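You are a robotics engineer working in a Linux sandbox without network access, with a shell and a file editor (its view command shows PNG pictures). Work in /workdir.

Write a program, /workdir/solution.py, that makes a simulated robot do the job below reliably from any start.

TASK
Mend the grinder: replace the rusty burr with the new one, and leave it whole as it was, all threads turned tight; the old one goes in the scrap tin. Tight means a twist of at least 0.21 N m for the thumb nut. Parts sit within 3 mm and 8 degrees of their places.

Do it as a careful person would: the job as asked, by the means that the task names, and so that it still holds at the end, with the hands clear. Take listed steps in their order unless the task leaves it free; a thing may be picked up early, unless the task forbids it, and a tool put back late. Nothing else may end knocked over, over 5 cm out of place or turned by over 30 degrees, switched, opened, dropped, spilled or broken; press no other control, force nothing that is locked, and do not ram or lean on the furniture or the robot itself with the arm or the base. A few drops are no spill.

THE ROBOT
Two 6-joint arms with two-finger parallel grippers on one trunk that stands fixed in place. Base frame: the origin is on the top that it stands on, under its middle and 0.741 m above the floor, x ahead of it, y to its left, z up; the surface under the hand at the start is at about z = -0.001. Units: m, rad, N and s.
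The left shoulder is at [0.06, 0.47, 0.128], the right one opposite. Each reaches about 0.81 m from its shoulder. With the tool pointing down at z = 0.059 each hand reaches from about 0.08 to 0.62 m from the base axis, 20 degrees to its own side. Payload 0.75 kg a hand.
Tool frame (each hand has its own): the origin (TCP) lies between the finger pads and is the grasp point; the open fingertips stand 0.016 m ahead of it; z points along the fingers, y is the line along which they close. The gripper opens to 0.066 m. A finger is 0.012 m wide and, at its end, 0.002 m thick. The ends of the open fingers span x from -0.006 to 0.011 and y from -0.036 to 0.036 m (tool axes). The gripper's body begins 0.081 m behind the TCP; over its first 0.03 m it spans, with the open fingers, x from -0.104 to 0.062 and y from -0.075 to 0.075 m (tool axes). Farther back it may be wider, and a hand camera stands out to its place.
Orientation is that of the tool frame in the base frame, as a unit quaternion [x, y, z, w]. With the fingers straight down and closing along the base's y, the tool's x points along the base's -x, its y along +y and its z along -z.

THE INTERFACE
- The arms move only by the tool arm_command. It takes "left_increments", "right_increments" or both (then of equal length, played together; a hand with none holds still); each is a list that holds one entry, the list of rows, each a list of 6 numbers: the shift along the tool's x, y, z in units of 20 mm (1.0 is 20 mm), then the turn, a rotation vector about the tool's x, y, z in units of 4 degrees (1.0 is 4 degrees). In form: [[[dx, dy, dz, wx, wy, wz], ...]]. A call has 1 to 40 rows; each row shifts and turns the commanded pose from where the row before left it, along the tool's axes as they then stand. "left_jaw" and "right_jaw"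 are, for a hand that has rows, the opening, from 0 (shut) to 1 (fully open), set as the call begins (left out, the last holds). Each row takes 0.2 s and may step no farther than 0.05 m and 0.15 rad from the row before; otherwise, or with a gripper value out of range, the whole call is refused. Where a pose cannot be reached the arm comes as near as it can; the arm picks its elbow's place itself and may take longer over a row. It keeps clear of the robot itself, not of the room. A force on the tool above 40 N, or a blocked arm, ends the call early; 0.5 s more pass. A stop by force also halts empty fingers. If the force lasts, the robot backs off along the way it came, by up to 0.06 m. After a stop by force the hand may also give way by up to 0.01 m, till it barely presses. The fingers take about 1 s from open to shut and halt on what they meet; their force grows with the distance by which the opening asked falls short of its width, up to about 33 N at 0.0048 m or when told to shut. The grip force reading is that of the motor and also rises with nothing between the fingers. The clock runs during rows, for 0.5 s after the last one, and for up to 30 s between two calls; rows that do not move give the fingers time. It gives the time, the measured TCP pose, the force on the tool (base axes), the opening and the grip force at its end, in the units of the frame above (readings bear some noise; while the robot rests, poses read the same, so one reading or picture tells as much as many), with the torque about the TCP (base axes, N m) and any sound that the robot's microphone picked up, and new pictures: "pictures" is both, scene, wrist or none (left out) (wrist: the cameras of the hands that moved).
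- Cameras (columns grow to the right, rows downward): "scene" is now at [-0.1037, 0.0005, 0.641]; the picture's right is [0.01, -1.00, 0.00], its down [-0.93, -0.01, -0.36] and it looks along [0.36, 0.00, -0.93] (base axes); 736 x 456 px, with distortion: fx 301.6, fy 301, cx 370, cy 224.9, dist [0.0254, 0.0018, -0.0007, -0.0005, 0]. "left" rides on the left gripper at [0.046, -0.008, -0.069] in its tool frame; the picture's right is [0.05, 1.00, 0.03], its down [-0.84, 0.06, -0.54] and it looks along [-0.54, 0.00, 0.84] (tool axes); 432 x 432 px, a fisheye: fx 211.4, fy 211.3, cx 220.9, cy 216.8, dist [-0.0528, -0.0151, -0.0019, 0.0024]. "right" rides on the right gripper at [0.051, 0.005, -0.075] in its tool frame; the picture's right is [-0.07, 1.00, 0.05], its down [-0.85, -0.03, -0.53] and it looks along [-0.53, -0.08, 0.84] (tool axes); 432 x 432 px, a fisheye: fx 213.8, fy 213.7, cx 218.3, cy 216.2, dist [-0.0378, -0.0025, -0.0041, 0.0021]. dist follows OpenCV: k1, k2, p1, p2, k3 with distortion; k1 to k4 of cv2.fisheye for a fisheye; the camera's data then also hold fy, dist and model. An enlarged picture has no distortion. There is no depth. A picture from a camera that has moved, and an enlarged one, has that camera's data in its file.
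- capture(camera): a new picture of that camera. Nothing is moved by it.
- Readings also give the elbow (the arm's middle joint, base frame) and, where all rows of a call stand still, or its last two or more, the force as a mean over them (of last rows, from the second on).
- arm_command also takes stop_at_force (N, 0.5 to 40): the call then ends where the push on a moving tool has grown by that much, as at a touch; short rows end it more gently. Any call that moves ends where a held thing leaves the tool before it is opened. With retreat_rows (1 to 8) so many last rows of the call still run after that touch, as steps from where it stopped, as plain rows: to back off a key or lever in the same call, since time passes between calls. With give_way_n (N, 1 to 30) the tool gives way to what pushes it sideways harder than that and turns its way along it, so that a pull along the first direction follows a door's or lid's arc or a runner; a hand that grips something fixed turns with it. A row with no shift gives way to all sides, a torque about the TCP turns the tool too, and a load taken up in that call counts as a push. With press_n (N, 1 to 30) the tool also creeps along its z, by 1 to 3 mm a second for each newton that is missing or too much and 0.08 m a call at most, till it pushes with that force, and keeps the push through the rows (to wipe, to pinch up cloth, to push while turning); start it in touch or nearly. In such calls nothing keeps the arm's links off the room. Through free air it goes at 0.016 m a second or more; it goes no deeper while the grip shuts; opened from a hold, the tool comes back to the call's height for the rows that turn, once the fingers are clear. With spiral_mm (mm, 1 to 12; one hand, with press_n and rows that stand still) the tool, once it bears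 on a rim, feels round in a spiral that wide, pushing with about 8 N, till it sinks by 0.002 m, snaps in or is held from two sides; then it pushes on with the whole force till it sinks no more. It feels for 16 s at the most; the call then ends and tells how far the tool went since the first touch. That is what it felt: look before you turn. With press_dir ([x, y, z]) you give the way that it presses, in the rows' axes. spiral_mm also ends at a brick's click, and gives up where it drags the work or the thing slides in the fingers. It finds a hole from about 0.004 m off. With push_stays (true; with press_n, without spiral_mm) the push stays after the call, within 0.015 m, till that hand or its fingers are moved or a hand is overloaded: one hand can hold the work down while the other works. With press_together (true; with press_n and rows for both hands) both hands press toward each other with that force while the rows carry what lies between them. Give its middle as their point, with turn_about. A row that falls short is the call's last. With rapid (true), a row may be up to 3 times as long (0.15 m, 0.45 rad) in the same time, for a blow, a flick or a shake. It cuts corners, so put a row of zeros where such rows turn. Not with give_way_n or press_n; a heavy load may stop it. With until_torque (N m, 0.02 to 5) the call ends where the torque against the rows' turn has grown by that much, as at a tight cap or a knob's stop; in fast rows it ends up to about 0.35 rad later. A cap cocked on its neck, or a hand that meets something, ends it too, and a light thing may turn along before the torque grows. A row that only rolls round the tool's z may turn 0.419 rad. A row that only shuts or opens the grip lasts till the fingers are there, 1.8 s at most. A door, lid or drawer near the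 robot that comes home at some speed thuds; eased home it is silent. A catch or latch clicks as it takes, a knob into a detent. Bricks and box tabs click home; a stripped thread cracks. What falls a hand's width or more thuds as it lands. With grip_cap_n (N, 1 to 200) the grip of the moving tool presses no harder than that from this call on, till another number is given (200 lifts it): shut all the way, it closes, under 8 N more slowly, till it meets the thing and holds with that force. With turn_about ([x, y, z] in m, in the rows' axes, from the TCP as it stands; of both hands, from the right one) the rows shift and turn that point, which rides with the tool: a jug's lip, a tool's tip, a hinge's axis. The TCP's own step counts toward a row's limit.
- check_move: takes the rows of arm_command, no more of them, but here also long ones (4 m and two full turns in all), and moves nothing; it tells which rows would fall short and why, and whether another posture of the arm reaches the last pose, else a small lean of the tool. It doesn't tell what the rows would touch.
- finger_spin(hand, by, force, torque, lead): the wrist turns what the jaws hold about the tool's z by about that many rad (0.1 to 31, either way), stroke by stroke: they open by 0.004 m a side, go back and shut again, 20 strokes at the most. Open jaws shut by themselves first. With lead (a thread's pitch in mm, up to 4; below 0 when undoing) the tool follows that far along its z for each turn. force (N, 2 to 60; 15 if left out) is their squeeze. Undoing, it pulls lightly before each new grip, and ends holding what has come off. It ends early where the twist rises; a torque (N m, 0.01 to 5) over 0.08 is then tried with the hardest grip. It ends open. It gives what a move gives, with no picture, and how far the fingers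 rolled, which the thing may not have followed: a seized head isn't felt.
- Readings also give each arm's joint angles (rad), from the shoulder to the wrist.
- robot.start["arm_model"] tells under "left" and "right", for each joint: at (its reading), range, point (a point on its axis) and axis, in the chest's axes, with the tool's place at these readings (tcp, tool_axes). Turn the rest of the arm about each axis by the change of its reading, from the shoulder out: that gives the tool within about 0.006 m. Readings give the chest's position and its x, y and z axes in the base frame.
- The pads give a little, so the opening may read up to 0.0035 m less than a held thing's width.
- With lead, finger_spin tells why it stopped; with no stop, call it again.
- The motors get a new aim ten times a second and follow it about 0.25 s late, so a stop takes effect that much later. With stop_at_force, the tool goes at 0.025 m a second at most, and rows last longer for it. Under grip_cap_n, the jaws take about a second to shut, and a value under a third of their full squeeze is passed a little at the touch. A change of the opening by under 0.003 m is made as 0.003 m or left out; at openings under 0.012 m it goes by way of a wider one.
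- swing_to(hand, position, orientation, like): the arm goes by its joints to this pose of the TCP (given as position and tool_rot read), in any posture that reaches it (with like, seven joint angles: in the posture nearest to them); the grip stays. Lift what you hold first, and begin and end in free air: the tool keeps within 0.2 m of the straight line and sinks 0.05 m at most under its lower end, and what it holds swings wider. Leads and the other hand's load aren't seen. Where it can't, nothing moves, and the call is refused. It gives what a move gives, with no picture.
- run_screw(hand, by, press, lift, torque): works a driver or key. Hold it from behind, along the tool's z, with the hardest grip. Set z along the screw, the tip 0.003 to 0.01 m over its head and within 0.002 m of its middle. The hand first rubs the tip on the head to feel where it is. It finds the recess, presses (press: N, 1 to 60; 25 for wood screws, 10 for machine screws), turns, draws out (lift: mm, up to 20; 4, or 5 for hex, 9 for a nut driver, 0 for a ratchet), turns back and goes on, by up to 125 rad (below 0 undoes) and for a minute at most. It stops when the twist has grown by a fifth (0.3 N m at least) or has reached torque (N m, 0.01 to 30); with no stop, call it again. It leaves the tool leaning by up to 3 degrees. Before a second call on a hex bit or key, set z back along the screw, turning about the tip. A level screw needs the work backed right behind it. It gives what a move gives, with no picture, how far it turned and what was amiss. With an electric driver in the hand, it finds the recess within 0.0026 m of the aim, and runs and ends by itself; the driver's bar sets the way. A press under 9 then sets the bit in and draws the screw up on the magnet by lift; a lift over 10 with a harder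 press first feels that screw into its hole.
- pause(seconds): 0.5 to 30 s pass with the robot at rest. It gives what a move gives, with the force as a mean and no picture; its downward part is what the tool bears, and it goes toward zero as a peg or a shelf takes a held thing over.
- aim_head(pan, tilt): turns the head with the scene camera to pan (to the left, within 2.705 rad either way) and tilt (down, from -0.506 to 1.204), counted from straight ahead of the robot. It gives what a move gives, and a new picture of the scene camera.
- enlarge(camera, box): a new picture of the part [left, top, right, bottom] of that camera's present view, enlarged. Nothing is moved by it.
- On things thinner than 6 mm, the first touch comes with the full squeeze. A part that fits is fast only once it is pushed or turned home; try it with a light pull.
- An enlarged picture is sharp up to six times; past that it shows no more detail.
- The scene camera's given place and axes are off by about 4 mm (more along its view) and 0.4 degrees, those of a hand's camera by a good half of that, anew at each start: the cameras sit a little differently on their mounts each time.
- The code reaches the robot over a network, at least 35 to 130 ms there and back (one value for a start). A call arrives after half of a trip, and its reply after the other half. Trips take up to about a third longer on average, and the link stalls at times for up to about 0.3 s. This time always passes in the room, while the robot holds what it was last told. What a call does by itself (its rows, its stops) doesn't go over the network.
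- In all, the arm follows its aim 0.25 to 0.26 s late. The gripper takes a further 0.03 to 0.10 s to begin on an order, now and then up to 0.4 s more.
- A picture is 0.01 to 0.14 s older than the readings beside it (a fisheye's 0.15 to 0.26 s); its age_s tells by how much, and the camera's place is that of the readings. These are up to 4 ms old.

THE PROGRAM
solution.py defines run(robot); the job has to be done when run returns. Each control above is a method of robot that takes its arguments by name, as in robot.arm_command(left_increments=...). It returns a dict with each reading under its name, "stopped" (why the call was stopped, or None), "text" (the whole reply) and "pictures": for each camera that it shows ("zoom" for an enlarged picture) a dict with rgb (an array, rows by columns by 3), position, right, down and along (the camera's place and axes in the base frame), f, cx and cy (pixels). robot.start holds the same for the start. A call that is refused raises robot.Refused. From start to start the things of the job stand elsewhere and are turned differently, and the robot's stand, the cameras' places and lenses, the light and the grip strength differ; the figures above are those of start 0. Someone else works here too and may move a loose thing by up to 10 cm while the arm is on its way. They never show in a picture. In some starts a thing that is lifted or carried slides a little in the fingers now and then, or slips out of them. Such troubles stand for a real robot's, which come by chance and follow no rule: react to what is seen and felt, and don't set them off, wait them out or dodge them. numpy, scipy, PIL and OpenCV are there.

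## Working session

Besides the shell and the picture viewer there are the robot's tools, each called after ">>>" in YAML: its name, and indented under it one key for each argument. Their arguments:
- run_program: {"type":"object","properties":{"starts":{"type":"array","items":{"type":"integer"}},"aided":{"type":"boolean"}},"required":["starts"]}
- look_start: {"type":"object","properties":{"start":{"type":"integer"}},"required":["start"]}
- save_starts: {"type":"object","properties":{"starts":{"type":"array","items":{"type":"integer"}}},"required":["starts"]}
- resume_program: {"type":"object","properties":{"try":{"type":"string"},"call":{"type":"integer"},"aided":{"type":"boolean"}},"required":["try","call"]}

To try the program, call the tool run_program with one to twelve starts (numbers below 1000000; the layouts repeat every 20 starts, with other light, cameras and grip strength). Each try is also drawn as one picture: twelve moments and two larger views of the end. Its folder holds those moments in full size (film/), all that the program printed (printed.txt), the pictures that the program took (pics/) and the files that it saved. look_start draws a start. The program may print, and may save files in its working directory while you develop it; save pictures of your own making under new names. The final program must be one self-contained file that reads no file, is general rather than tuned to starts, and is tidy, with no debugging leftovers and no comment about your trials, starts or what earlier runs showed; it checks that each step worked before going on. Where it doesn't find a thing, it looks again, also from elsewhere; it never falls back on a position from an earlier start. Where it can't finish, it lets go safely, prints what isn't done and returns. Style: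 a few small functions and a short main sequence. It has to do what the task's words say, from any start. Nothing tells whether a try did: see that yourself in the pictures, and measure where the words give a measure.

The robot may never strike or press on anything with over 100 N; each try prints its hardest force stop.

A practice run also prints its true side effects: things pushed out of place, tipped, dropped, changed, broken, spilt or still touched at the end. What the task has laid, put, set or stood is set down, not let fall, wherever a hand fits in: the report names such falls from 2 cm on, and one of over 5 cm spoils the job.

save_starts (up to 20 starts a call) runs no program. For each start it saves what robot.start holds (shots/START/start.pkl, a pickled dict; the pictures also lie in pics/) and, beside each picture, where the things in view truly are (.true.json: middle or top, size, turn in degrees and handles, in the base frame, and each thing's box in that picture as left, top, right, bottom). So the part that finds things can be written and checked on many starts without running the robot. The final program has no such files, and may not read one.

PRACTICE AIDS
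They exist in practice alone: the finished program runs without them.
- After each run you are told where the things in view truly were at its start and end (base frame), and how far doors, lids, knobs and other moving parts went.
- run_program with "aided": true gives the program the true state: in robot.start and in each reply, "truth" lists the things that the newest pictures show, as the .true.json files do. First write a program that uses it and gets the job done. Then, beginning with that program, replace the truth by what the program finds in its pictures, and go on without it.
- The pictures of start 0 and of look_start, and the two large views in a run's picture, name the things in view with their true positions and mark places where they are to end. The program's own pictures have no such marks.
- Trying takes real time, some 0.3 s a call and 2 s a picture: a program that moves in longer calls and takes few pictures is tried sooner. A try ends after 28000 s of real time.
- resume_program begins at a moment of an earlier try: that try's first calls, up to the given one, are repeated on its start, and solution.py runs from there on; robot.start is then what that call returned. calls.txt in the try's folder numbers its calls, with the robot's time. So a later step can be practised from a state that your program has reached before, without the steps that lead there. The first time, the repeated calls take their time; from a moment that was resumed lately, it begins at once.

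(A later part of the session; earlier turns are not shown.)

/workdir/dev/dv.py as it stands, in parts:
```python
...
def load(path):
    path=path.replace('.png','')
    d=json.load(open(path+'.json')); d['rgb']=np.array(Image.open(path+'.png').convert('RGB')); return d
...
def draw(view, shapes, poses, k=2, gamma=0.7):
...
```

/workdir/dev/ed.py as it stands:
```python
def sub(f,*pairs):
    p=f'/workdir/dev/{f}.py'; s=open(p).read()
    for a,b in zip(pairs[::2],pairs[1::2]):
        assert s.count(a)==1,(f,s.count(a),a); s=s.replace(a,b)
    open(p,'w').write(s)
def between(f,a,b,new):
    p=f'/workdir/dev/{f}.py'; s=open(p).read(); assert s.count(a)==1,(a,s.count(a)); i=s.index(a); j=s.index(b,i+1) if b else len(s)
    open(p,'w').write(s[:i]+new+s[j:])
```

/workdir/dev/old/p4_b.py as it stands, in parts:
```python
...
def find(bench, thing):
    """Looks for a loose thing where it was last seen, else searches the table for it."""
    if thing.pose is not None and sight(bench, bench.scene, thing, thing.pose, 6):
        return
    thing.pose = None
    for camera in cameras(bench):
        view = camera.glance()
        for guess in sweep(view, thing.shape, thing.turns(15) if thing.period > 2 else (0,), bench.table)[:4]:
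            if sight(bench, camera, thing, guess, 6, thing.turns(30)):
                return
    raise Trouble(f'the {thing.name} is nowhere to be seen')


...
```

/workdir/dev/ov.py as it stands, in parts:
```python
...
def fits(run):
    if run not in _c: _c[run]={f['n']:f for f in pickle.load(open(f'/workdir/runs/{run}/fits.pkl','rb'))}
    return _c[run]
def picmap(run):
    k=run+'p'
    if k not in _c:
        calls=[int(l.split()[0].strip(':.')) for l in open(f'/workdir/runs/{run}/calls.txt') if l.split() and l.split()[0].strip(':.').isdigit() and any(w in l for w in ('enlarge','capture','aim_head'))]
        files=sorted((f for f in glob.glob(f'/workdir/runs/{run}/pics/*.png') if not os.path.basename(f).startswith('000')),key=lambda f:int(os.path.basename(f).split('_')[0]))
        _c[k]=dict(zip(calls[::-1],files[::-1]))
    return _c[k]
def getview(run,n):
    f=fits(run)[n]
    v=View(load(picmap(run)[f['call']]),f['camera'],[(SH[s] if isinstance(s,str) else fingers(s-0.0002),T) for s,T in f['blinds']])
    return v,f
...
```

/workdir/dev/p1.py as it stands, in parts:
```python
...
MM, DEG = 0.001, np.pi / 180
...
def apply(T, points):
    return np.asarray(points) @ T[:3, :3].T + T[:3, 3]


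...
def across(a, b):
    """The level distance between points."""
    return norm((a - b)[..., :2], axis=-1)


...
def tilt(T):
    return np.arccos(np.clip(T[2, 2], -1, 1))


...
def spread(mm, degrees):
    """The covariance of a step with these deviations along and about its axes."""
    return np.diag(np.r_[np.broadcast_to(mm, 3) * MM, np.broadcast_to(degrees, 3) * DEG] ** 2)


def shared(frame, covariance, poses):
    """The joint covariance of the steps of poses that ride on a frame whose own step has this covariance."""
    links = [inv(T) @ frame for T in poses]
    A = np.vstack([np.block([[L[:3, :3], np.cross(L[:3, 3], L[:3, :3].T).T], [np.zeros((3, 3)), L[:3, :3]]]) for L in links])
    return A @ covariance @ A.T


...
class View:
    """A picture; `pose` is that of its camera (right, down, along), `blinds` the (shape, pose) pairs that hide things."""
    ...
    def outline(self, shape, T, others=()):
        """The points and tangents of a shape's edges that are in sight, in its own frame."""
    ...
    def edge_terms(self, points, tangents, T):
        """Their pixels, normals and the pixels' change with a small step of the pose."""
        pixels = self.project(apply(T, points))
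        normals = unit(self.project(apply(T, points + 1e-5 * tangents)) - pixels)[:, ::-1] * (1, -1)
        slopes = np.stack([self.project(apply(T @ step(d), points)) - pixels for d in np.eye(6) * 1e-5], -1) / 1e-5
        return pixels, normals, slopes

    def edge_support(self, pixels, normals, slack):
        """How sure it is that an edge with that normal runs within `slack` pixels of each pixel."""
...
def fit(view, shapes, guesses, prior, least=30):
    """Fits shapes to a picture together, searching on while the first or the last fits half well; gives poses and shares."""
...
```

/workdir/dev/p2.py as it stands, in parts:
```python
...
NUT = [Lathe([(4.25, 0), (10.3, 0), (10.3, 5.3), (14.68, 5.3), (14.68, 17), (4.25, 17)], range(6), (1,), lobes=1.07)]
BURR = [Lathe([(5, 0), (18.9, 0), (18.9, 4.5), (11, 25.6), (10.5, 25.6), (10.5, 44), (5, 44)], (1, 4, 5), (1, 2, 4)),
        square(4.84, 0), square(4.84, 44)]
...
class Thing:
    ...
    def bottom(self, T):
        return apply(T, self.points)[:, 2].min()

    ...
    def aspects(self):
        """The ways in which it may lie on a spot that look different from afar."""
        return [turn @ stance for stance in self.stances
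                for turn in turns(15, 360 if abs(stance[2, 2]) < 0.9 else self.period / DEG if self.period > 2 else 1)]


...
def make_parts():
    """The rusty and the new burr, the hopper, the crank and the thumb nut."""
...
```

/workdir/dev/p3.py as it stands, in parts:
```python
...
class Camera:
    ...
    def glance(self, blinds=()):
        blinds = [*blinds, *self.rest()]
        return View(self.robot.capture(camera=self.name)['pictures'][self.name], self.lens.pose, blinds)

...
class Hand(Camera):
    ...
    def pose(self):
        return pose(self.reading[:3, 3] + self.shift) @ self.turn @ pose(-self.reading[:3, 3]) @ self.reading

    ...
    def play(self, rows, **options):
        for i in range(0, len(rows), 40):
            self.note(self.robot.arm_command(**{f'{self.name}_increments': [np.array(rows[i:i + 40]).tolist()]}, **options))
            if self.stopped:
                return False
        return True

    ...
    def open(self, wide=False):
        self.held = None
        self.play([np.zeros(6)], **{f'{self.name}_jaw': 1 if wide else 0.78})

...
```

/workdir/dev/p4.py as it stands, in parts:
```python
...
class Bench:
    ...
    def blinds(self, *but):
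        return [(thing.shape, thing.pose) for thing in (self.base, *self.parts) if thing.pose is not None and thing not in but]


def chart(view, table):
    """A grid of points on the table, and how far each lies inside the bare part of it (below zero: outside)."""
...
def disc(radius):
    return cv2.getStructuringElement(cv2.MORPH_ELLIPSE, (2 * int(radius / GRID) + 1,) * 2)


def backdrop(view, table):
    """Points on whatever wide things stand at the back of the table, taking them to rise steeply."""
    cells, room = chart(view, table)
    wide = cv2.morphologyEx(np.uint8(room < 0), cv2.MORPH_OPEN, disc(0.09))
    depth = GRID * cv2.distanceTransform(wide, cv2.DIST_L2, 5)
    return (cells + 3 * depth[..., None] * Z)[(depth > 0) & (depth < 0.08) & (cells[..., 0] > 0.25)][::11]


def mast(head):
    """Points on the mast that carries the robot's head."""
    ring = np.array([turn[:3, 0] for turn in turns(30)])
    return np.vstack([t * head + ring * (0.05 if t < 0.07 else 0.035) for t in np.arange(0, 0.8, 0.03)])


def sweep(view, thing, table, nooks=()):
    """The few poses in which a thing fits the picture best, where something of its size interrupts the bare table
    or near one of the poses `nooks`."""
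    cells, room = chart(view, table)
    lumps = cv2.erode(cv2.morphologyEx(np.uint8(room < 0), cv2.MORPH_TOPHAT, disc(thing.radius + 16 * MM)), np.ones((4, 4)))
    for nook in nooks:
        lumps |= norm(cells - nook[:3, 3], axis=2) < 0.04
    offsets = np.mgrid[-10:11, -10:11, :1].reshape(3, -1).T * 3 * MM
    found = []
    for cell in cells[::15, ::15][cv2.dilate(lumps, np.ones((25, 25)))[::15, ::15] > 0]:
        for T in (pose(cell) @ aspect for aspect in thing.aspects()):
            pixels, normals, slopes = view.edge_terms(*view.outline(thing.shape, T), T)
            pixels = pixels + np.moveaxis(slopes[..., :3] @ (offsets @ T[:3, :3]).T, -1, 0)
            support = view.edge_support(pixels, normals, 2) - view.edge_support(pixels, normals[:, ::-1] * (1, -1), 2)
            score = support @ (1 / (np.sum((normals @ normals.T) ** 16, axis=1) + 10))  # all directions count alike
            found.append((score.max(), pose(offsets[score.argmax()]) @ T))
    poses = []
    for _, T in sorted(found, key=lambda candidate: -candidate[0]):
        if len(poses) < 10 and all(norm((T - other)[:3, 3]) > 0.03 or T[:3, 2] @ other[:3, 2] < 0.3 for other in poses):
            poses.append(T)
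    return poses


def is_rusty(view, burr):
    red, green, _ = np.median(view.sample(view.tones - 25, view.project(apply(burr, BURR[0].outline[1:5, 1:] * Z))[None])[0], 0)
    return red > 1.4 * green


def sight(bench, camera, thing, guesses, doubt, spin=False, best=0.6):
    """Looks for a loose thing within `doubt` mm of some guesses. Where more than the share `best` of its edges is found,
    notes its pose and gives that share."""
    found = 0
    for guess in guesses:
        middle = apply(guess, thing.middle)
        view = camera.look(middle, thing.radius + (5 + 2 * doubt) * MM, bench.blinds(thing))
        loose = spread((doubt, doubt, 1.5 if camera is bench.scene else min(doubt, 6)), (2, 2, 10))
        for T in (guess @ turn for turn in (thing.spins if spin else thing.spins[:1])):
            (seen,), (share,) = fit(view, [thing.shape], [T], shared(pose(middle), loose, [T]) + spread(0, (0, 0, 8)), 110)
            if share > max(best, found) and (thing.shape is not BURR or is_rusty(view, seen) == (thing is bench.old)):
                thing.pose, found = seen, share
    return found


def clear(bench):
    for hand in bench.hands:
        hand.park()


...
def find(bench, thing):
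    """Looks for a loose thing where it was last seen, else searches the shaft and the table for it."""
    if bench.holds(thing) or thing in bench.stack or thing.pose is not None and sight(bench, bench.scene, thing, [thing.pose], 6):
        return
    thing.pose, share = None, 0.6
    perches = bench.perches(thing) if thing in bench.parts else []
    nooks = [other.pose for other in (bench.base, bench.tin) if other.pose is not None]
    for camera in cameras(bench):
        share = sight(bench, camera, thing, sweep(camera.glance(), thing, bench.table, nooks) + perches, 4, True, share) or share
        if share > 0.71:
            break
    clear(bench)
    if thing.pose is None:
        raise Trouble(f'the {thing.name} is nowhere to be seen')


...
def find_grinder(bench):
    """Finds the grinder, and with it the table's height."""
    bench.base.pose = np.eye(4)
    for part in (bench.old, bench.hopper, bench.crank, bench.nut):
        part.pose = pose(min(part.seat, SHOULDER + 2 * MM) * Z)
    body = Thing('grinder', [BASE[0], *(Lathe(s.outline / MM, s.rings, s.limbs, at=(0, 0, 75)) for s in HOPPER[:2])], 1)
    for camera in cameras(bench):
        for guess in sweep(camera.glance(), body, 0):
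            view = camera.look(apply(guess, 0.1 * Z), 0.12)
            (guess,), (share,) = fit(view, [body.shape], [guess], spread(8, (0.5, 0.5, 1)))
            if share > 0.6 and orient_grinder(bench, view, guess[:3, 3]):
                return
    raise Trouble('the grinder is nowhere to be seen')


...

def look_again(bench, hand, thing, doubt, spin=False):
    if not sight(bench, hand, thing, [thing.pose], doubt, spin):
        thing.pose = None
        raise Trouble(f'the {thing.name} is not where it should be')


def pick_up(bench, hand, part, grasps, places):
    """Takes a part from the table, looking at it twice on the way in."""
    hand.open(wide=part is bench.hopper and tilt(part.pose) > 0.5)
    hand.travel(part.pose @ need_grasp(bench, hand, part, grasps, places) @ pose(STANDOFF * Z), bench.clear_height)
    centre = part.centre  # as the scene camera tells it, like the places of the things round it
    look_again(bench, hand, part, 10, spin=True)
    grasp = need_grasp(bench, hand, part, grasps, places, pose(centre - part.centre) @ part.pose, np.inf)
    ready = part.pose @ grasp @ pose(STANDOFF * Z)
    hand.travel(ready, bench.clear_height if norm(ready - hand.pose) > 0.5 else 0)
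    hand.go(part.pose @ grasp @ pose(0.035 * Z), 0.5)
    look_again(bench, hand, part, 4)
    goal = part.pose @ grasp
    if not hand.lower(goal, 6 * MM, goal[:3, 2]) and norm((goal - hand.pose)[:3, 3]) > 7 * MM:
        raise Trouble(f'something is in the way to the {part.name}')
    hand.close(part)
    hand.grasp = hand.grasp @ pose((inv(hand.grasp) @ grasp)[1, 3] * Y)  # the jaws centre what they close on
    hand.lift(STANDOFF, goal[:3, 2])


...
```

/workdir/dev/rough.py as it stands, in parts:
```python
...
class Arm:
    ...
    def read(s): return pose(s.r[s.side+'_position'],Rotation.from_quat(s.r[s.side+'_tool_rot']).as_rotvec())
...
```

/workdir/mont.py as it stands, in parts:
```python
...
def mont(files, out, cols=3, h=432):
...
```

View /workdir/dev/v1.png

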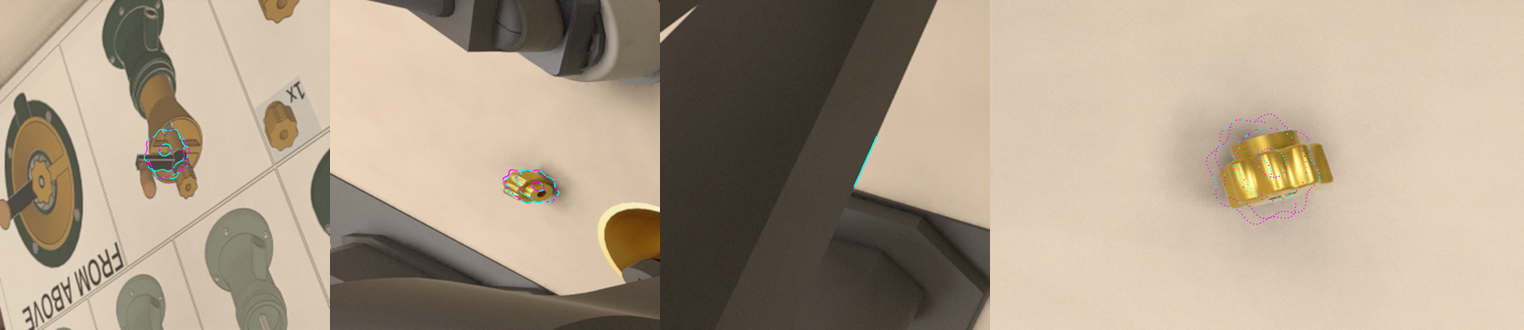

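```bash
cd /workdir/dev; mkdir -p old33; cp p?.py old33/; python3 - <<'E'
from ed import *
s=open('p4.py').read()
i,j=s.index('def sweep(view'),s.index('def is_rusty')
s=s[:i]+'''def lumps(view, thing, table, nooks=()):
    """Spots where something of a thing's size interrupts the bare table, and those near the poses `nooks`."""
    cells, room = chart(view, table)
    marks = cv2.erode(cv2.morphologyEx(np.uint8(room < 0), cv2.MORPH_TOPHAT, disc(thing.radius + 16 * MM)), np.ones((4, 4)))
    for nook in nooks:
        marks |= norm(cells - nook[:3, 3], axis=2) < 0.04
    return cells[::15, ::15][cv2.dilate(marks, np.ones((25, 25)))[::15, ::15] > 0]


def sweep(view, thing, spots, count=10):
    """The few poses near those spots in which a thing fits the picture best."""
    offsets = np.mgrid[-10:11, -10:11, :1].reshape(3, -1).T * 3 * MM
    found = []
    for spot in spots:
        slack = int(np.clip(view.f[0] * 2 * MM / norm(view.pose[:3, 3] - spot), 2, 10))
        for T in (pose(spot) @ aspect for aspect in thing.aspects()):
            pixels, normals, slopes = view.edge_terms(*view.outline(thing.shape, T), T)
            pixels = pixels + np.moveaxis(slopes[..., :3] @ (offsets @ T[:3, :3]).T, -1, 0)
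            support = view.edge_support(pixels, normals, slack) - view.edge_support(pixels, normals[:, ::-1] * (1, -1), slack)
            score = support @ (1 / (np.sum((normals @ normals.T) ** 16, axis=1) + 10))  # all directions count alike
            found.append((score.max(), pose(offsets[score.argmax()]) @ T))
    poses = []
    for _, T in sorted(found, key=lambda candidate: -candidate[0]):
        if len(poses) < count and all(norm((T - other)[:3, 3]) > 0.03 or T[:3, 2] @ other[:3, 2] < 0.3 for other in poses):
            poses.append(T)
    return poses


'''+s[j:]
i,j=s.index('def sight(bench'),s.index('def clear(bench')
s=s[:i]+'''def is_credible(bench, view, thing, T):
    """Rules out the other burr, and drawings on what stands at the back."""
    upright = bench.fixtures[bench.fixtures[:, 2] > bench.table + 0.1]
    return ((thing.shape is not BURR or is_rusty(view, T) == (thing is bench.old))
            and across(upright, apply(T, thing.middle)).min(initial=1) > 0.02)


def sight(bench, camera, thing, guesses, doubt, anyhow=False, best=0.6):
    """Looks for a loose thing within `doubt` mm of some guesses, lying as guessed or `anyhow`. Where more than the share
    `best` of its edges is found, notes its pose and gives that share."""
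    found, loose = 0, spread((doubt, doubt, 1.5 if camera is bench.scene else min(doubt, 6)), (2, 2, 10))
    for guess in guesses:
        middle = apply(guess, thing.middle)
        view = camera.look(middle, thing.radius + (5 + 2 * doubt) * MM, bench.blinds(thing))
        for aspect in [guess] + (sweep(view, thing, [(*middle[:2], thing.bottom(guess))], 5) if anyhow else []):
            for T in (aspect @ turn for turn in (thing.spins if anyhow else thing.spins[:1])):
                prior = shared(pose(apply(T, thing.middle)), loose, [T]) + spread(0, (0, 0, 8))
                (seen,), (share,) = fit(view, [thing.shape], [T], prior, 110)
                if share > max(best, found) and is_credible(bench, view, thing, seen):
                    thing.pose, found = seen, share
            if found > 0.8:
                return found
    return found


'''+s[j:]
open('p4.py','w').write(s)
sub('p4',"""        share = sight(bench, camera, thing, sweep(camera.glance(), thing, bench.table, nooks) + perches, 4, True, share) or share
""","""        view = camera.glance()
        guesses = sweep(view, thing, lumps(view, thing, bench.table, nooks))
        share = sight(bench, camera, thing, guesses + perches, 4, True, share) or share
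""","""        for guess in sweep(camera.glance(), body, 0):
""","""        overview = camera.glance()
        for guess in sweep(overview, body, lumps(overview, body, 0)):
""","""    return (cells + 3 * depth[..., None] * Z)[(depth > 0) & (depth < 0.08) & (cells[..., 0] > 0.25)][::11]""",
"""    return (cells + 3 * np.minimum(depth, 0.08)[..., None] * Z)[(depth > 0) & (cells[..., 0] > 0.25)][::11]""",
"doubt, spin=False):\n    if not sight(bench, hand, thing, [thing.pose], doubt, spin):","doubt, anyhow=False):\n    if not sight(bench, hand, thing, [thing.pose], doubt, anyhow):",
"10, spin=True)","10, anyhow=True)")
sub('p3',"""        self.held = None
        self.play([np.zeros(6)], **{f'{self.name}_jaw': 1 if wide else 0.78})""","""        wide, self.held = wide or self.held and self.width > 40 * MM, None
        self.play([np.zeros(6)], **{f'{self.name}_jaw': 1 if wide else 0.78})""")
E
cat > t25.py <<'E'
import os,sys; os.environ['OMP_NUM_THREADS']='1'; args=sys.argv[1:]; sys.argv=['x']
from ov import *
class B: fixtures=np.zeros((0,3)); table=0; old=None; scene=None; blinds=staticmethod(lambda t:[])
class C:
    def look(s,*a): return s.v
ims=[]; run=args[0]; F=fits(run); nut=make_parts()[-1]
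for c in map(int,args[1:]):
    n=[n for n,f in F.items() if f['call']==c][0]; cam=C(); cam.v,f=getview(run,n); B.scene=cam if f['camera'][2,3]>0.55 else None
    nut.pose=f['guesses'][0]; t=time.time(); s=sight(B,cam,nut,f['guesses'],10 if 'again' in f['who'] else 4,True,0.3)
    print(c,'scene' if B.scene else 'hand',round(s,2),round(tilt(nut.pose)/DEG),round(np.degrees(np.arctan2(nut.pose[1,2],nut.pose[0,2]))),f'{time.time()-t:.0f}s',end=' | '); ims.append(draw(cam.v,[NUT],[nut.pose]))
mont(ims,'v1.png',len(ims),220)
E
python3 t25.py 033_start10 814 824 864 999 1084 1093 1133
```

```text
814 hand 0.78 88 -165 3s | 824 scene 0.77 90 -171 3s | 864 hand 0.8 90 -174 4s | 999 hand 0.78 90 -174 5s | 1084 hand 0.81 88 -170 4s | 1093 scene 0.7 94 -169 3s | 1133 hand 0.79 90 -174 5s | 
```

View /workdir/dev/v1.png

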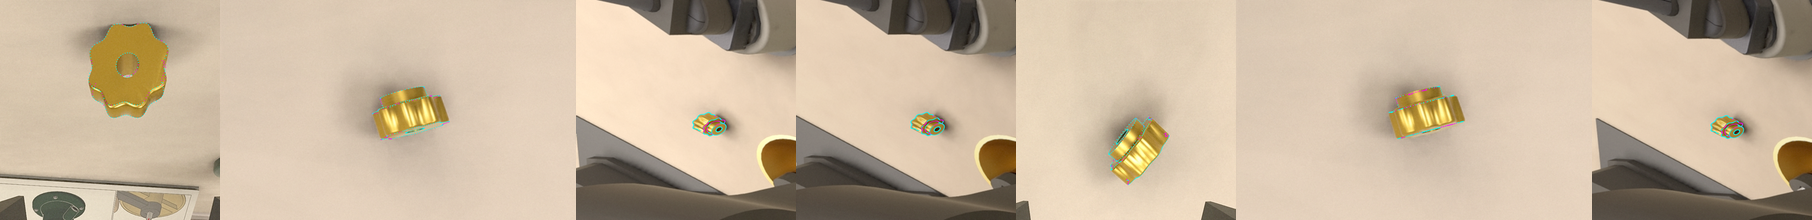

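```bash
cd /workdir/dev; cat > t26.py <<'E'
import os,sys; os.environ['OMP_NUM_THREADS']='1'; args=sys.argv[1:]; sys.argv=['x']
from ov import *
class B: fixtures=np.zeros((0,3)); table=0; old=None; scene=None; blinds=staticmethod(lambda t:[])
class C:
    def look(s,*a): return s.v
run=args[0]; F=fits(run); part=make_parts()[int(args[1])]; out=[]; done=set(); t=time.time()
m=picmap(run); k=[k for k in sorted(m) if 'scene' in m[k]][2]; sv=View(load(m[k]))
B.table=[f for f in F.values() if 'face_grinder' in f['who']][0]['guesses'][0][2,3]
B.fixtures=np.vstack([backdrop(sv,B.table),mast(sv.pose[:3,3])])
for n,f in F.items():
    if int(args[2])<f['call']<int(args[3]) and 'sight<find' in f['who'] and f['call'] not in done and time.time()-t<260:
        done.add(f['call']); cam=C(); cam.v,f=getview(run,n); B.scene=cam if f['camera'][2,3]>0.55 else None
        s=sight(B,cam,part,f['guesses'],4,True,0.55)
        if s: out.append((round(float(s),2),f['call'],'S' if B.scene else 'H',*np.round(part.centre*100).astype(int).tolist()))
print(run,part.name,len(done),f'{time.time()-t:.0f}s',sorted(out,reverse=True)[:12])
E
( (python3 t26.py 033_start10 4 1084 1221; python3 t26.py 032_start40 1 334 440) > a.txt & (python3 t26.py 030_start81 3 556 668; python3 t26.py 033_start94 2 499 628) > b.txt; wait); cat a.txt b.txt
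```

```text
033_start10 thumb nut 60 128s [(1.0, 1208, 'H', 5, -30, 1), (0.97, 1151, 'H', 50, 14, 1), (0.95, 1149, 'H', 49, 14, 1), (0.85, 1162, 'H', 1, -20, 1), (0.84, 1164, 'H', 1, -20, 1), (0.81, 1135, 'H', 1, -20, 1), (0.8, 1139, 'H', 1, -20, 1), (0.8, 1137, 'H', 1, -20, 1), (0.79, 1133, 'H', 1, -20, 1), (0.71, 1094, 'S', 0, -20, 1), (0.71, 1093, 'S', 0, -20, 1), (0.7, 1170, 'H', 23, -1, 1)]
032_start40 new burr 36 83s [(0.84, 414, 'S', 17, -14, 2), (0.82, 412, 'S', 17, -14, 2), (0.79, 365, 'S', 20, -8, 2), (0.78, 370, 'S', 20, -8, 2), (0.77, 411, 'S', 17, -14, 2), (0.73, 339, 'S', 24, -12, 2), (0.72, 341, 'S', 25, -12, 2), (0.57, 374, 'S', 16, 1, 9)]
030_start81 crank 68 171s [(0.69, 654, 'H', 19, -5, 15), (0.66, 662, 'H', 15, -10, 17), (0.62, 616, 'H', -28, 27, 2), (0.6, 660, 'H', 16, -8, 18), (0.58, 628, 'H', 18, -9, 17), (0.58, 610, 'H', 12, 4, 2), (0.56, 620, 'H', 19, -12, 17), (0.56, 618, 'H', 19, -12, 17)]
033_start94 hopper 42 261s [(0.72, 503, 'S', -2, 18, 3), (0.7, 528, 'H', 27, 5, 3), (0.66, 549, 'H', 7, 17, 3), (0.66, 547, 'H', 7, 17, 3), (0.63, 530, 'H', 15, -39, 3), (0.6, 559, 'H', 6, 17, 2)]
```

```bash
cd /workdir/dev && wc -l p1.py p2.py p3.py p4.py log.py && cat p1.py p2.py
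```

```text
  319 p1.py
   95 p2.py
  232 p3.py
  688 p4.py
   60 log.py
 1394 total
"""Mends the grinder: takes off nut, crank and hopper, swaps the rusty burr for the new one and builds it up again.

Every thing is found by fitting the edges of its shape to pictures. Poses are 4 x 4 matrices in the table's frame:
the robot's base frame, as the scene camera tells it.
"""
from copy import copy

import cv2
import numpy as np
from numpy.linalg import inv, norm
from scipy.linalg import block_diag
from scipy.spatial import ConvexHull
from scipy.spatial.transform import Rotation

MM, DEG = 0.001, np.pi / 180
X, Y, Z = np.eye(3)
DICE = np.random.default_rng(0)


class Trouble(Exception):
    """A step did not work."""


# ---------------------------------------------------------------- poses

def pose(position=(0, 0, 0), turn=(0, 0, 0)):
    T = np.eye(4)
    T[:3, :3], T[:3, 3] = Rotation.from_rotvec(turn).as_matrix(), position
    return T


def step(v):
    return pose(v[:3], v[3:])


def unstep(T):
    return np.r_[T[:3, 3], Rotation.from_matrix(T[:3, :3]).as_rotvec()]


def apply(T, points):
    return np.asarray(points) @ T[:3, :3].T + T[:3, 3]


def unit(v):
    return v / (norm(v, axis=-1, keepdims=True) + 1e-12)


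def across(a, b):
    """The level distance between points."""
    return norm((a - b)[..., :2], axis=-1)


def raised(T, height, up=Z):
    return pose(height * up) @ T


def tilt(T):
    return np.arccos(np.clip(T[2, 2], -1, 1))


def heading(T):
    """The turn about the vertical that is left when a pose is tipped upright."""
    return np.arctan2(T[1, 0] - T[0, 1], T[0, 0] + T[1, 1])


def turns(stride, period=360):
    return [pose(turn=angle * DEG * Z) for angle in np.arange(0, period - 0.5, stride)]


def wrap(angle, period=2 * np.pi):
    return (angle + period / 2) % period - period / 2


def spread(mm, degrees):
    """The covariance of a step with these deviations along and about its axes."""
    return np.diag(np.r_[np.broadcast_to(mm, 3) * MM, np.broadcast_to(degrees, 3) * DEG] ** 2)


def shared(frame, covariance, poses):
    """The joint covariance of the steps of poses that ride on a frame whose own step has this covariance."""
    links = [inv(T) @ frame for T in poses]
    A = np.vstack([np.block([[L[:3, :3], np.cross(L[:3, 3], L[:3, :3].T).T], [np.zeros((3, 3)), L[:3, :3]]]) for L in links])
    return A @ covariance @ A.T


# ---------------------------------------------------------------- shapes (given in mm)

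class Lathe:
    """A turned solid with a closed (radius, height) outline. The corners in `rings` show as circles, the sides in
    `limbs` as silhouettes; `lobes` makes its outermost radius wave eight times round."""

    def __init__(self, outline, rings, limbs=(), at=(0, 0, 0), turn=(0, 0, 0), lobes=0):
        self.outline, self.pose = np.array(outline) * MM, pose(np.array(at) * MM, np.radians(turn))
        self.rings, self.limbs, self.lobes = rings, limbs, lobes * MM
        corners = np.minimum(self.outline, (self.outline[:, 0].max() - self.lobes, 1))
        section = cv2.fillPoly(np.zeros((800, 300), np.uint8), [np.int32(np.round(corners * 4000)) + (0, 2)], 1)
        self.section = cv2.erode(section, np.ones((5, 5), np.uint8))

    def holds(self, points):
        p = apply(inv(self.pose), points) * 4000
        row, column = np.clip(p[..., 2] + 2.5, 0, 799), np.minimum(np.hypot(p[..., 0], p[..., 1]) + 0.5, 299)
        return self.section[row.astype(int), column.astype(int)] > 0

    def edges(self, eye):
        for r, z in self.outline[list(self.rings)]:
            lobes = self.lobes * (r == self.outline[:, 0].max())
            a = np.linspace(0, 2 * np.pi, 96 if lobes else int(24 + r / MM * 1.6), endpoint=False) + [[0], [1e-3]]
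            r = r - lobes * np.cos(8 * a)
            points, ahead = apply(self.pose, np.stack([r * np.cos(a), r * np.sin(a), 0 * a + z], -1))
            yield points, unit(ahead - points)
        x, y, h = apply(inv(self.pose), eye)
        for i in self.limbs:
            (r0, z0), (r1, z1) = self.outline[i:i + 2]
            cosine = (r0 + (r1 - r0) * (h - z0) / (z1 - z0)) / np.hypot(x, y)
            for a in np.arctan2(y, x) + np.array([1, -1]) * np.arccos(cosine) if abs(cosine) < 0.95 else ():
                out = np.array([np.cos(a), np.sin(a), 0])
                yield line(*apply(self.pose, [r0 * out + z0 * Z, r1 * out + z1 * Z]))


class Hull:
    """The convex solid round some corners; `paths` lists the runs of corners whose sides show."""

    def __init__(self, corners, paths=(), solid=True):
        self.corners, self.paths = np.array(corners) * MM, paths
        self.faces = np.unique(ConvexHull(self.corners).equations.round(6), axis=0) if solid else np.array([[0, 0, 0, 1]])

    def holds(self, points):
        return np.all(points @ self.faces[:, :3].T + self.faces[:, 3] < -0.3 * MM, axis=-1)

    def edges(self, eye):
        return (line(*self.corners[[a, b]]) for path in self.paths for a, b in zip(path, path[1:]))


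class Tray(Hull):
    """A box of which only the silhouette shows; its corners are the ends of its sides' top edges, then of those below."""

    def edges(self, eye):
        for top, foot in zip(*self.corners.reshape(2, -1, 2, 3)):
            yield line(*(foot if np.cross(top[1] - top[0], Z) @ (eye - top[0]) > 0 else top))


def box(low, high, paths=(), solid=True):
    """Corners 0 to 3 run round its top, the first two along x; 4 to 7 lie under them."""
    (x0, y0, z0), (x1, y1, z1) = low, high
    return Hull([(x, y, z) for z in (z1, z0) for x, y in ((x0, y0), (x1, y0), (x1, y1), (x0, y1))], paths, solid)


def square(half, height):
    return box((-half, -half, height), (half, half, height), [(0, 1, 2, 3, 0)], solid=False)


def line(a, b):
    n = int(5 + norm(b - a) / (4 * MM))
    return a + np.outer((np.arange(n) + 0.5) / n, b - a), np.tile(unit(b - a), (n, 1))


def all_edges(shape, eye):
    """Points on the edges of a list of solids, and the tangents there."""
    return [np.vstack(column) for column in zip(*(edge for solid in shape for edge in solid.edges(eye)))]


# ---------------------------------------------------------------- fitting shapes to pictures

class View:
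    """A picture; `pose` is that of its camera (right, down, along), `blinds` the (shape, pose) pairs that hide things."""

    def __init__(self, picture, camera=None, blinds=()):
        self.rgb, self.blinds = np.ascontiguousarray(picture['rgb'][..., :3]), list(blinds)
        self.size = np.array(self.rgb.shape[1::-1])
        self.f = np.array([picture['f'], picture.get('fy', picture['f'])])
        self.centre = np.array([picture['cx'], picture['cy']])
        self.dist, self.fisheye = np.array(picture.get('dist', np.zeros(5)), float), picture.get('model') == 'fisheye'
        axes = Rotation.from_matrix(np.array([picture[k] for k in ('right', 'down', 'along')]).T)
        self.pose = pose(picture['position'], axes.as_rotvec()) if camera is None else camera
        self.tones = cv2.GaussianBlur(self.rgb.astype(np.float32) + 25, (0, 0), 0.8)
        self.maps = {}

    def project(self, points):
        p, k = apply(inv(self.pose), points), self.dist
        if self.fisheye:
            r = np.hypot(p[..., 0], p[..., 1])[..., None] + 1e-12
            t = np.arctan2(r, p[..., 2:])
            return self.centre + self.f * p[..., :2] / r * t * np.polyval([*k[3::-1], 1], t * t)
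        q = p[..., :2] / np.maximum(p[..., 2:], 1e-3)
        rr = np.minimum(np.sum(q * q, -1, keepdims=True), 3)
        q = q * (1 + k[0] * rr + k[1] * rr * rr + 2 * (q @ k[3:1:-1])[..., None]) + rr * k[3:1:-1]
        return self.centre + self.f * q

    def shows(self, pixels, margin=3):
        inside = np.all((pixels > margin) & (pixels < self.size - 1 - margin), axis=-1)
        return inside & (norm(pixels - self.centre, axis=-1) < self.size[0] / 2 - margin) if self.fisheye else inside

    def sample(self, image, pixels):
        pixels = pixels.astype(np.float32)
        return cv2.remap(image, pixels[..., 0], pixels[..., 1], cv2.INTER_LINEAR, borderMode=cv2.BORDER_REPLICATE)

    def outline(self, shape, T, others=()):
        """The points and tangents of a shape's edges that are in sight, in its own frame."""
        eye = self.pose[:3, 3]
        points, tangents = all_edges(shape, apply(inv(T), eye))
        placed = apply(T, points)
        seen = self.shows(self.project(placed))
        ways = unit(eye - placed)
        for blind, B in [(shape, T), *others, *self.blinds]:
            near = np.maximum(np.sum((B[:3, 3] - placed) * ways, 1, keepdims=True) - 0.06, 0)
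            depths = np.minimum(near + np.cumsum(np.linspace(MM, 3 * MM, 90)), norm(eye - placed, axis=1)[:, None])
            rays = apply(inv(B), placed[:, None] + ways[:, None] * depths[..., None])
            for solid in blind:
                seen[seen] = ~solid.holds(rays[seen]).any(1)
        return points[seen], tangents[seen]

    def edge_terms(self, points, tangents, T):
        """Their pixels, normals and the pixels' change with a small step of the pose."""
        pixels = self.project(apply(T, points))
        normals = unit(self.project(apply(T, points + 1e-5 * tangents)) - pixels)[:, ::-1] * (1, -1)
        slopes = np.stack([self.project(apply(T @ step(d), points)) - pixels for d in np.eye(6) * 1e-5], -1) / 1e-5
        return pixels, normals, slopes

    def edge_support(self, pixels, normals, slack):
        """How sure it is that an edge with that normal runs within `slack` pixels of each pixel."""
        if slack not in self.maps:
            gx, gy = (cv2.Sobel(self.tones, cv2.CV_32F, *d) / 8 / self.tones for d in ((1, 0), (0, 1)))
            xx, yy, xy = ((a * b).sum(2) for a, b in ((gx, gx), (gy, gy), (gx, gy)))
            contrast, angle = np.hypot(xx - yy, 2 * xy), np.arctan2(2 * xy, xx - yy)
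            maps = (contrast / (contrast + 0.003) * np.maximum(np.cos(angle - k * np.pi / 4), 0) ** 2 for k in range(8))
            disc = cv2.getStructuringElement(cv2.MORPH_ELLIPSE, (2 * (slack // 2) + 1,) * 2)
            self.maps[slack] = np.array([cv2.GaussianBlur(cv2.dilate(np.float32(m), disc), (0, 0), slack / 2) for m in maps])
        u, v = np.moveaxis(np.clip(pixels + 0.5, 0, self.size - 1).astype(int), -1, 0)
        return self.maps[slack][np.round(np.arctan2(normals[:, 1], normals[:, 0]) / np.pi * 8).astype(int) % 8, v, u]

    def edge_offsets(self, pixels, normals, reach):
        """How far along its normal each pixel is from the likeliest edge, and that edge's weight."""
        s = np.arange(-reach - 3, reach + 4.0)
        rays = pixels[:, None] + normals[:, None] * s[:, None]
        profile = sum(self.sample(self.tones, rays + k * normals[:, None, ::-1] * (1, -1)) for k in range(-2, 3)) / 5
        slope = (profile[:, 2:] - profile[:, :-2]) / 2
        g, contrast = norm(slope, axis=2), norm(slope / profile[:, 1:-1], axis=2)[:, 1:-1]
        before, peak, after = g[:, :-2], g[:, 1:-1], g[:, 2:]
        weight = contrast ** 2 / (contrast ** 2 + 0.04 ** 2) * ((peak >= before) & (peak > after) & (contrast > 0.015))
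        where = s[2:-2] + 0.5 * (after - before) / np.maximum(2 * peak - before - after, 1e-6)
        best = np.arange(len(g)), np.argmax(weight * np.exp(-(s[2:-2] / reach) ** 2), axis=1)
        return np.clip(where[best], -99, 99), weight[best]


def outlines(view, shapes, poses):
    bodies = list(zip(shapes, poses))
    return [view.outline(*body, bodies[:i] + bodies[i + 1:]) for i, body in enumerate(bodies)]


def joint_terms(view, edges, poses):
    pixels, normals, slopes = zip(*(view.edge_terms(*edge, T) for edge, T in zip(edges, poses)))
    slopes = block_diag(*(s.reshape(-1, 6) for s in slopes)).reshape(-1, 2, 6 * len(poses))
    return np.vstack(pixels), np.vstack(normals), slopes


def stepped(poses, steps):
    return [T @ step(d) for T, d in zip(poses, steps.reshape(-1, 6))]


def search(view, shapes, poses, prior):
    """The poses, within the covariance `prior` of those given, whose edges lie best on those of the picture."""
    pixels, normals, slopes = joint_terms(view, outlines(view, shapes, poses), poses)
    mean, cloud = np.zeros(len(prior)), prior
    for _ in range(6 if len(pixels) else 0):
        steps = DICE.multivariate_normal(mean, cloud, 1200)
        moves = np.float32(steps @ slopes.reshape(-1, len(prior)).T).reshape(len(steps), -1, 2)
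        support = view.edge_support(pixels + moves, normals, int(np.clip(moves.std(0).mean() / 3 + 0.5, 2, 10)))
        elite = steps[np.argsort(0.002 * np.sum(steps @ inv(prior) * steps, 1) - support.mean(1))[:40]]
        mean, cloud = elite[:10].mean(0), 1.3 * np.cov(elite.T) + 0.02 * cloud
    return stepped(poses, mean)


def refine(view, shapes, poses, guesses, prior, least):
    """Draws the shapes' edges onto those next to them; gives their poses and, for each, the share of its edge points
    in sight (or of `least` points) that were found."""
    firmness = inv(prior)
    for reaches in ((6, 4, 3), (3, 2, 2)):
        edges = outlines(view, shapes, poses)
        counts = np.array([len(points) for points, _ in edges])
        if not counts.any():
            return guesses, np.zeros(len(shapes))
        for reach in reaches:
            pixels, normals, slopes = joint_terms(view, edges, poses)
            offset, weight = view.edge_offsets(pixels, normals, reach)
            J, d = np.einsum('ni,nij->nj', normals, slopes), np.zeros(len(prior))
            back = np.concatenate([unstep(inv(T) @ guess) for T, guess in zip(poses, guesses)])
            for _ in range(4):
                w = weight / (1 + ((offset - J @ d) / (0.4 * reach)) ** 2) ** 2 / 4
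                d = np.linalg.solve(J.T * w @ J + firmness, J.T @ (w * offset) + firmness @ back)
            poses = stepped(poses, d)
    found = (np.abs(offset - J @ d) < 1.5) * np.minimum(2 * weight, 1)
    return poses, np.bincount(np.repeat(np.arange(len(shapes)), counts), found, len(shapes)) / np.maximum(counts, least)


def dial(view, shapes, poses, variance):
    """The spin of the last shape, a mostly round one, that best suits the few edges that tell it."""
    def score(angle):
        T = poses[-1] @ pose(turn=angle * Z)
        pixels, normals, slopes = view.edge_terms(*view.outline(shapes[-1], T, list(zip(shapes, poses))[:-1]), T)
        telling = np.abs(np.sum(normals * slopes[..., 5], 1)) > 0.02 * norm(slopes[..., 5], axis=1) + 0.1
        offset, weight = view.edge_offsets(pixels[telling], normals[telling], 2) if telling.any() else (0, 0)
        return np.sum(np.minimum(2 * weight, 1) * np.exp(-offset ** 2 / 4) - 0.3) - 0.3 * angle ** 2 / variance - 2 * (angle != 0)

    return pose(turn=max(np.arange(-16, 17) * 1.5 * DEG, key=score) * Z)


def fit(view, shapes, guesses, prior, least=30):
    """Fits shapes to a picture together, searching on while the first or the last fits half well; gives poses and shares."""
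    poses, shares, gain = guesses, np.zeros(len(shapes)), 1
    while shares[[0, -1]].min() < 0.75 and gain > 0.01:
        result = refine(view, shapes, search(view, shapes, poses, prior), guesses, prior, least)
        gain = (result[1] - shares)[[0, -1]].mean()
        poses, shares = result if gain > 0 else (poses, shares)
        if shares[0] < 0.4:
            break
    if shares[-1] > 0.55 and shapes[-1] in (HOPPER, BURR):
        spin = dial(view, shapes, poses, prior[-1, -1])
        return refine(view, shapes, *([*T[:-1], T[-1] @ spin] for T in (poses, guesses)), prior, least)
    return poses, shares


# ---------------------------------------------------------------- the grinder's parts, each standing on z = 0

BASE = [Lathe([(0, 0), (57.6, 0), (57.6, 7.3), (42, 8), (34.1, 29), (35.6, 60), (39.7, 66), (39.7, 74.3), (35.85, 75),
               (35.85, 83), (28.8, 83), (28.8, 75), (0, 75)], (1, 2, 7, 9, 10), (3, 4, 6, 8)),
        *(Lathe([(0, 7), (3.6, 7), (3.6, 12.2), (0, 12.2)], (2,), at=(x, y, 0)) for x in (35.4, -35.4) for y in (35.4, -35.4)),
        Lathe([(0, 0), (10.5, 0), (10.5, 35), (0, 35)], (2,), (1,), at=(0, -30, 52.5), turn=(112, 0, 0)),
        box((-4.25, -4.25, 75), (4.25, 4.25, 164), [(0, 1, 2, 3, 0), (0, 4), (1, 5), (2, 6), (3, 7)]),
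        Lathe([(0, 164), (3.8, 164), (3.8, 175.3), (3.05, 176.8), (0, 176.8)], (3,), (1,))]
HOPPER = [Lathe([(22.3, 0), (26.7, 0), (26.7, 32), (45.85, 67.9), (42.3, 67.9), (22.3, 32)], (1, 3, 4, 5), (1, 2)),
          Lathe([(6.9, 54), (12.5, 54), (12.5, 78), (6.9, 78)], (2, 3), (1,)),
          *(box((x, -4.9, 62), (x + 30, 4.9, 67.3), [(0, 1), (2, 3)]) for x in (12, -42))]
CRANK = [Lathe([(5, 0), (14, 0), (14, 12), (5, 12)], (1, 2), (1,)), square(4.8, 0), square(4.8, 12),
         box((13, -7.1, 1.2), (77, 7.1, 5.7), [(0, 1), (2, 3), (4, 5), (6, 7)]),
         Lathe([(0, 6), (6.5, 6), (6.5, 16), (10.8, 20.5), (10.8, 33), (8, 36), (0, 36)], (3, 4), (3,), at=(69.9, 0, 0))]
NUT = [Lathe([(4.25, 0), (10.3, 0), (10.3, 5.3), (14.68, 5.3), (14.68, 17), (4.25, 17)], range(6), (1,), lobes=1.07)]
BURR = [Lathe([(5, 0), (18.9, 0), (18.9, 4.5), (11, 25.6), (10.5, 25.6), (10.5, 44), (5, 44)], (1, 4, 5), (1, 2, 4)),
        square(4.84, 0), square(4.84, 44)]
TIN_SIDES = [(-57, -50), (57, -50), (65, -42), (65, 42), (57, 50), (-57, 50), (-65, 42), (-65, -42)]
TIN = [Tray([(x, y, z) for z in (26.5, 4.5) for x, y in TIN_SIDES])]

STUD_TIP, SHOULDER, LEAD, NUT_GRIP, TIGHT = 176.8 * MM, 164 * MM, 1.25 * MM / (2 * np.pi), 11, 0.21
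FINGER = [(9.5, 0.1, 16.8), (-0.6, -0.1, 16), (16.3, 17.8, -20), (-13.9, 3.6, -20),
          (23, 35.5, -57), (-27, 7.2, -56), (23, 7.2, -57), (-27, 35.5, -57)]


def fingers(width):
    """The two fingers in the tool's frame."""
    return [Hull((FINGER + width / 2 / MM * Y) * (1, side, 1), [(2, 0, 1, 3)]) for side in (1, -1)]


def pinches(point, twists, leans):
    """Poses of a hand that pinches a part at this point (mm), turned against it and leaning by these degrees."""
    return [pose(np.array(point) * MM, twist * DEG * Z) @ pose(turn=-lean * DEG * Y) for twist in twists for lean in leans]


class Thing:
    """Something on the table. It looks the same after a turn by `period` degrees and may lie tipped over by one of `tips`
    (degrees about x, then y). `pose` is where it was last seen."""

    def __init__(self, name, shape, period, tips=()):
        self.name, self.shape, self.period, self.pose = name, shape, period * DEG, None
        self.points = all_edges(shape, X)[0]
        self.middle = (self.points.min(0) + self.points.max(0)) / 2
        self.radius = norm(self.points - self.middle, axis=1).max()
        tipped = [pose(turn=y * DEG * Y) @ pose(turn=x * DEG * X) @ pose(-self.middle) for x, y in tips]
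        self.stances = [pose(-self.middle * (1, 1, 0)), *(raised(T, -self.bottom(T)) for T in tipped)]
        flips = [inv(self.stances[0]) @ T for T in self.stances if abs(T[2, 2]) > 0.9]
        self.spins = [flip @ turn for flip in flips for turn in turns(min(30, period / 2) if period < 360 else 360, period)]

    @property
    def centre(self):
        return apply(self.pose, self.middle)

    def bottom(self, T):
        return apply(T, self.points)[:, 2].min()

    def gap(self, other):
        return across(self.centre, other.centre) - self.radius - other.radius

    def aspects(self):
        """The ways in which it may lie on a spot that look different from afar."""
        return [turn @ stance for stance in self.stances
                for turn in turns(15, 360 if abs(stance[2, 2]) < 0.9 else self.period / DEG if self.period > 2 else 1)]


class Part(Thing):
    """A part that goes on the shaft, at the height `seat` with this `play` (mm, degrees); its hole begins `mouth` over its
    foot. `grasps` are for fitting it, `rescues` for getting it back on its foot."""

    def __init__(self, name, shape, period, tips, seat, play, grasps, rescues, mouth=0):
        super().__init__(name, shape, period, tips)
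        self.seat, self.mouth, self.play, self.grasps, self.rescues = seat * MM, mouth * MM, spread(*play), grasps, rescues

    def rolled(self, places):
        """The places, and those to which it can roll from them."""
        return [T @ roll for T in places for roll in turns(45 if self.period < 4 and abs(T[2, 2]) < 0.5 else 360)]


def make_parts():
    """The rusty and the new burr, the hopper, the crank and the thumb nut."""
    leans, all_round, flats = range(-140, 141, 7), range(0, 360, 15), range(0, 360, 45)
    by_faces = [pose(8.5 * MM * Z) @ turn @ pose(turn=side * 90 * DEG * X) for turn in turns(15) for side in (1, -1)]
    return [*(Part(name, BURR, 90, [(102, 0)], 75, (0.3, (0.5, 0.5, 4)),
                   pinches(35 * Z, all_round, range(0, 50, 10)), pinches(35 * Z, all_round, leans))
              for name in ('rusty burr', 'new burr')),
            Part('hopper', HOPPER, 180, [(74, 0)], 75, (0.5, (0.5, 0.5, 6)),
                 pinches(68 * Z, (-25, 0, 25, 155, 180, 205), range(0, 50, 10)),
                 pinches(71 * Z, (-35, -18, 0, 18, 35, 145, 162, 180, 198, 215), range(-55, 70, 5))
                 + pinches(24 * Z, all_round, (-110, -100, -90, 90, 100, 110)), mouth=54),
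            Part('crank', CRANK, 360, [(81, 5), (-81, 5)], 154, ((0.4, 0.4, 1), (1.5, 5, 4)),
                 pinches(8.5 * Z, (160, 180, 200), (0, 10, 20)), pinches((70, 0, 27), all_round, leans)),
            Part('thumb nut', NUT, 45, [(90, 0), (180, 0)], 171.5, ((0.3, 0.3, 1.5), (1, 1, 15)),
                 pinches(NUT_GRIP * Z, flats, (0, 10, 20)), pinches(9 * Z, flats, range(-127, 233, 9)) + by_faces)]
```

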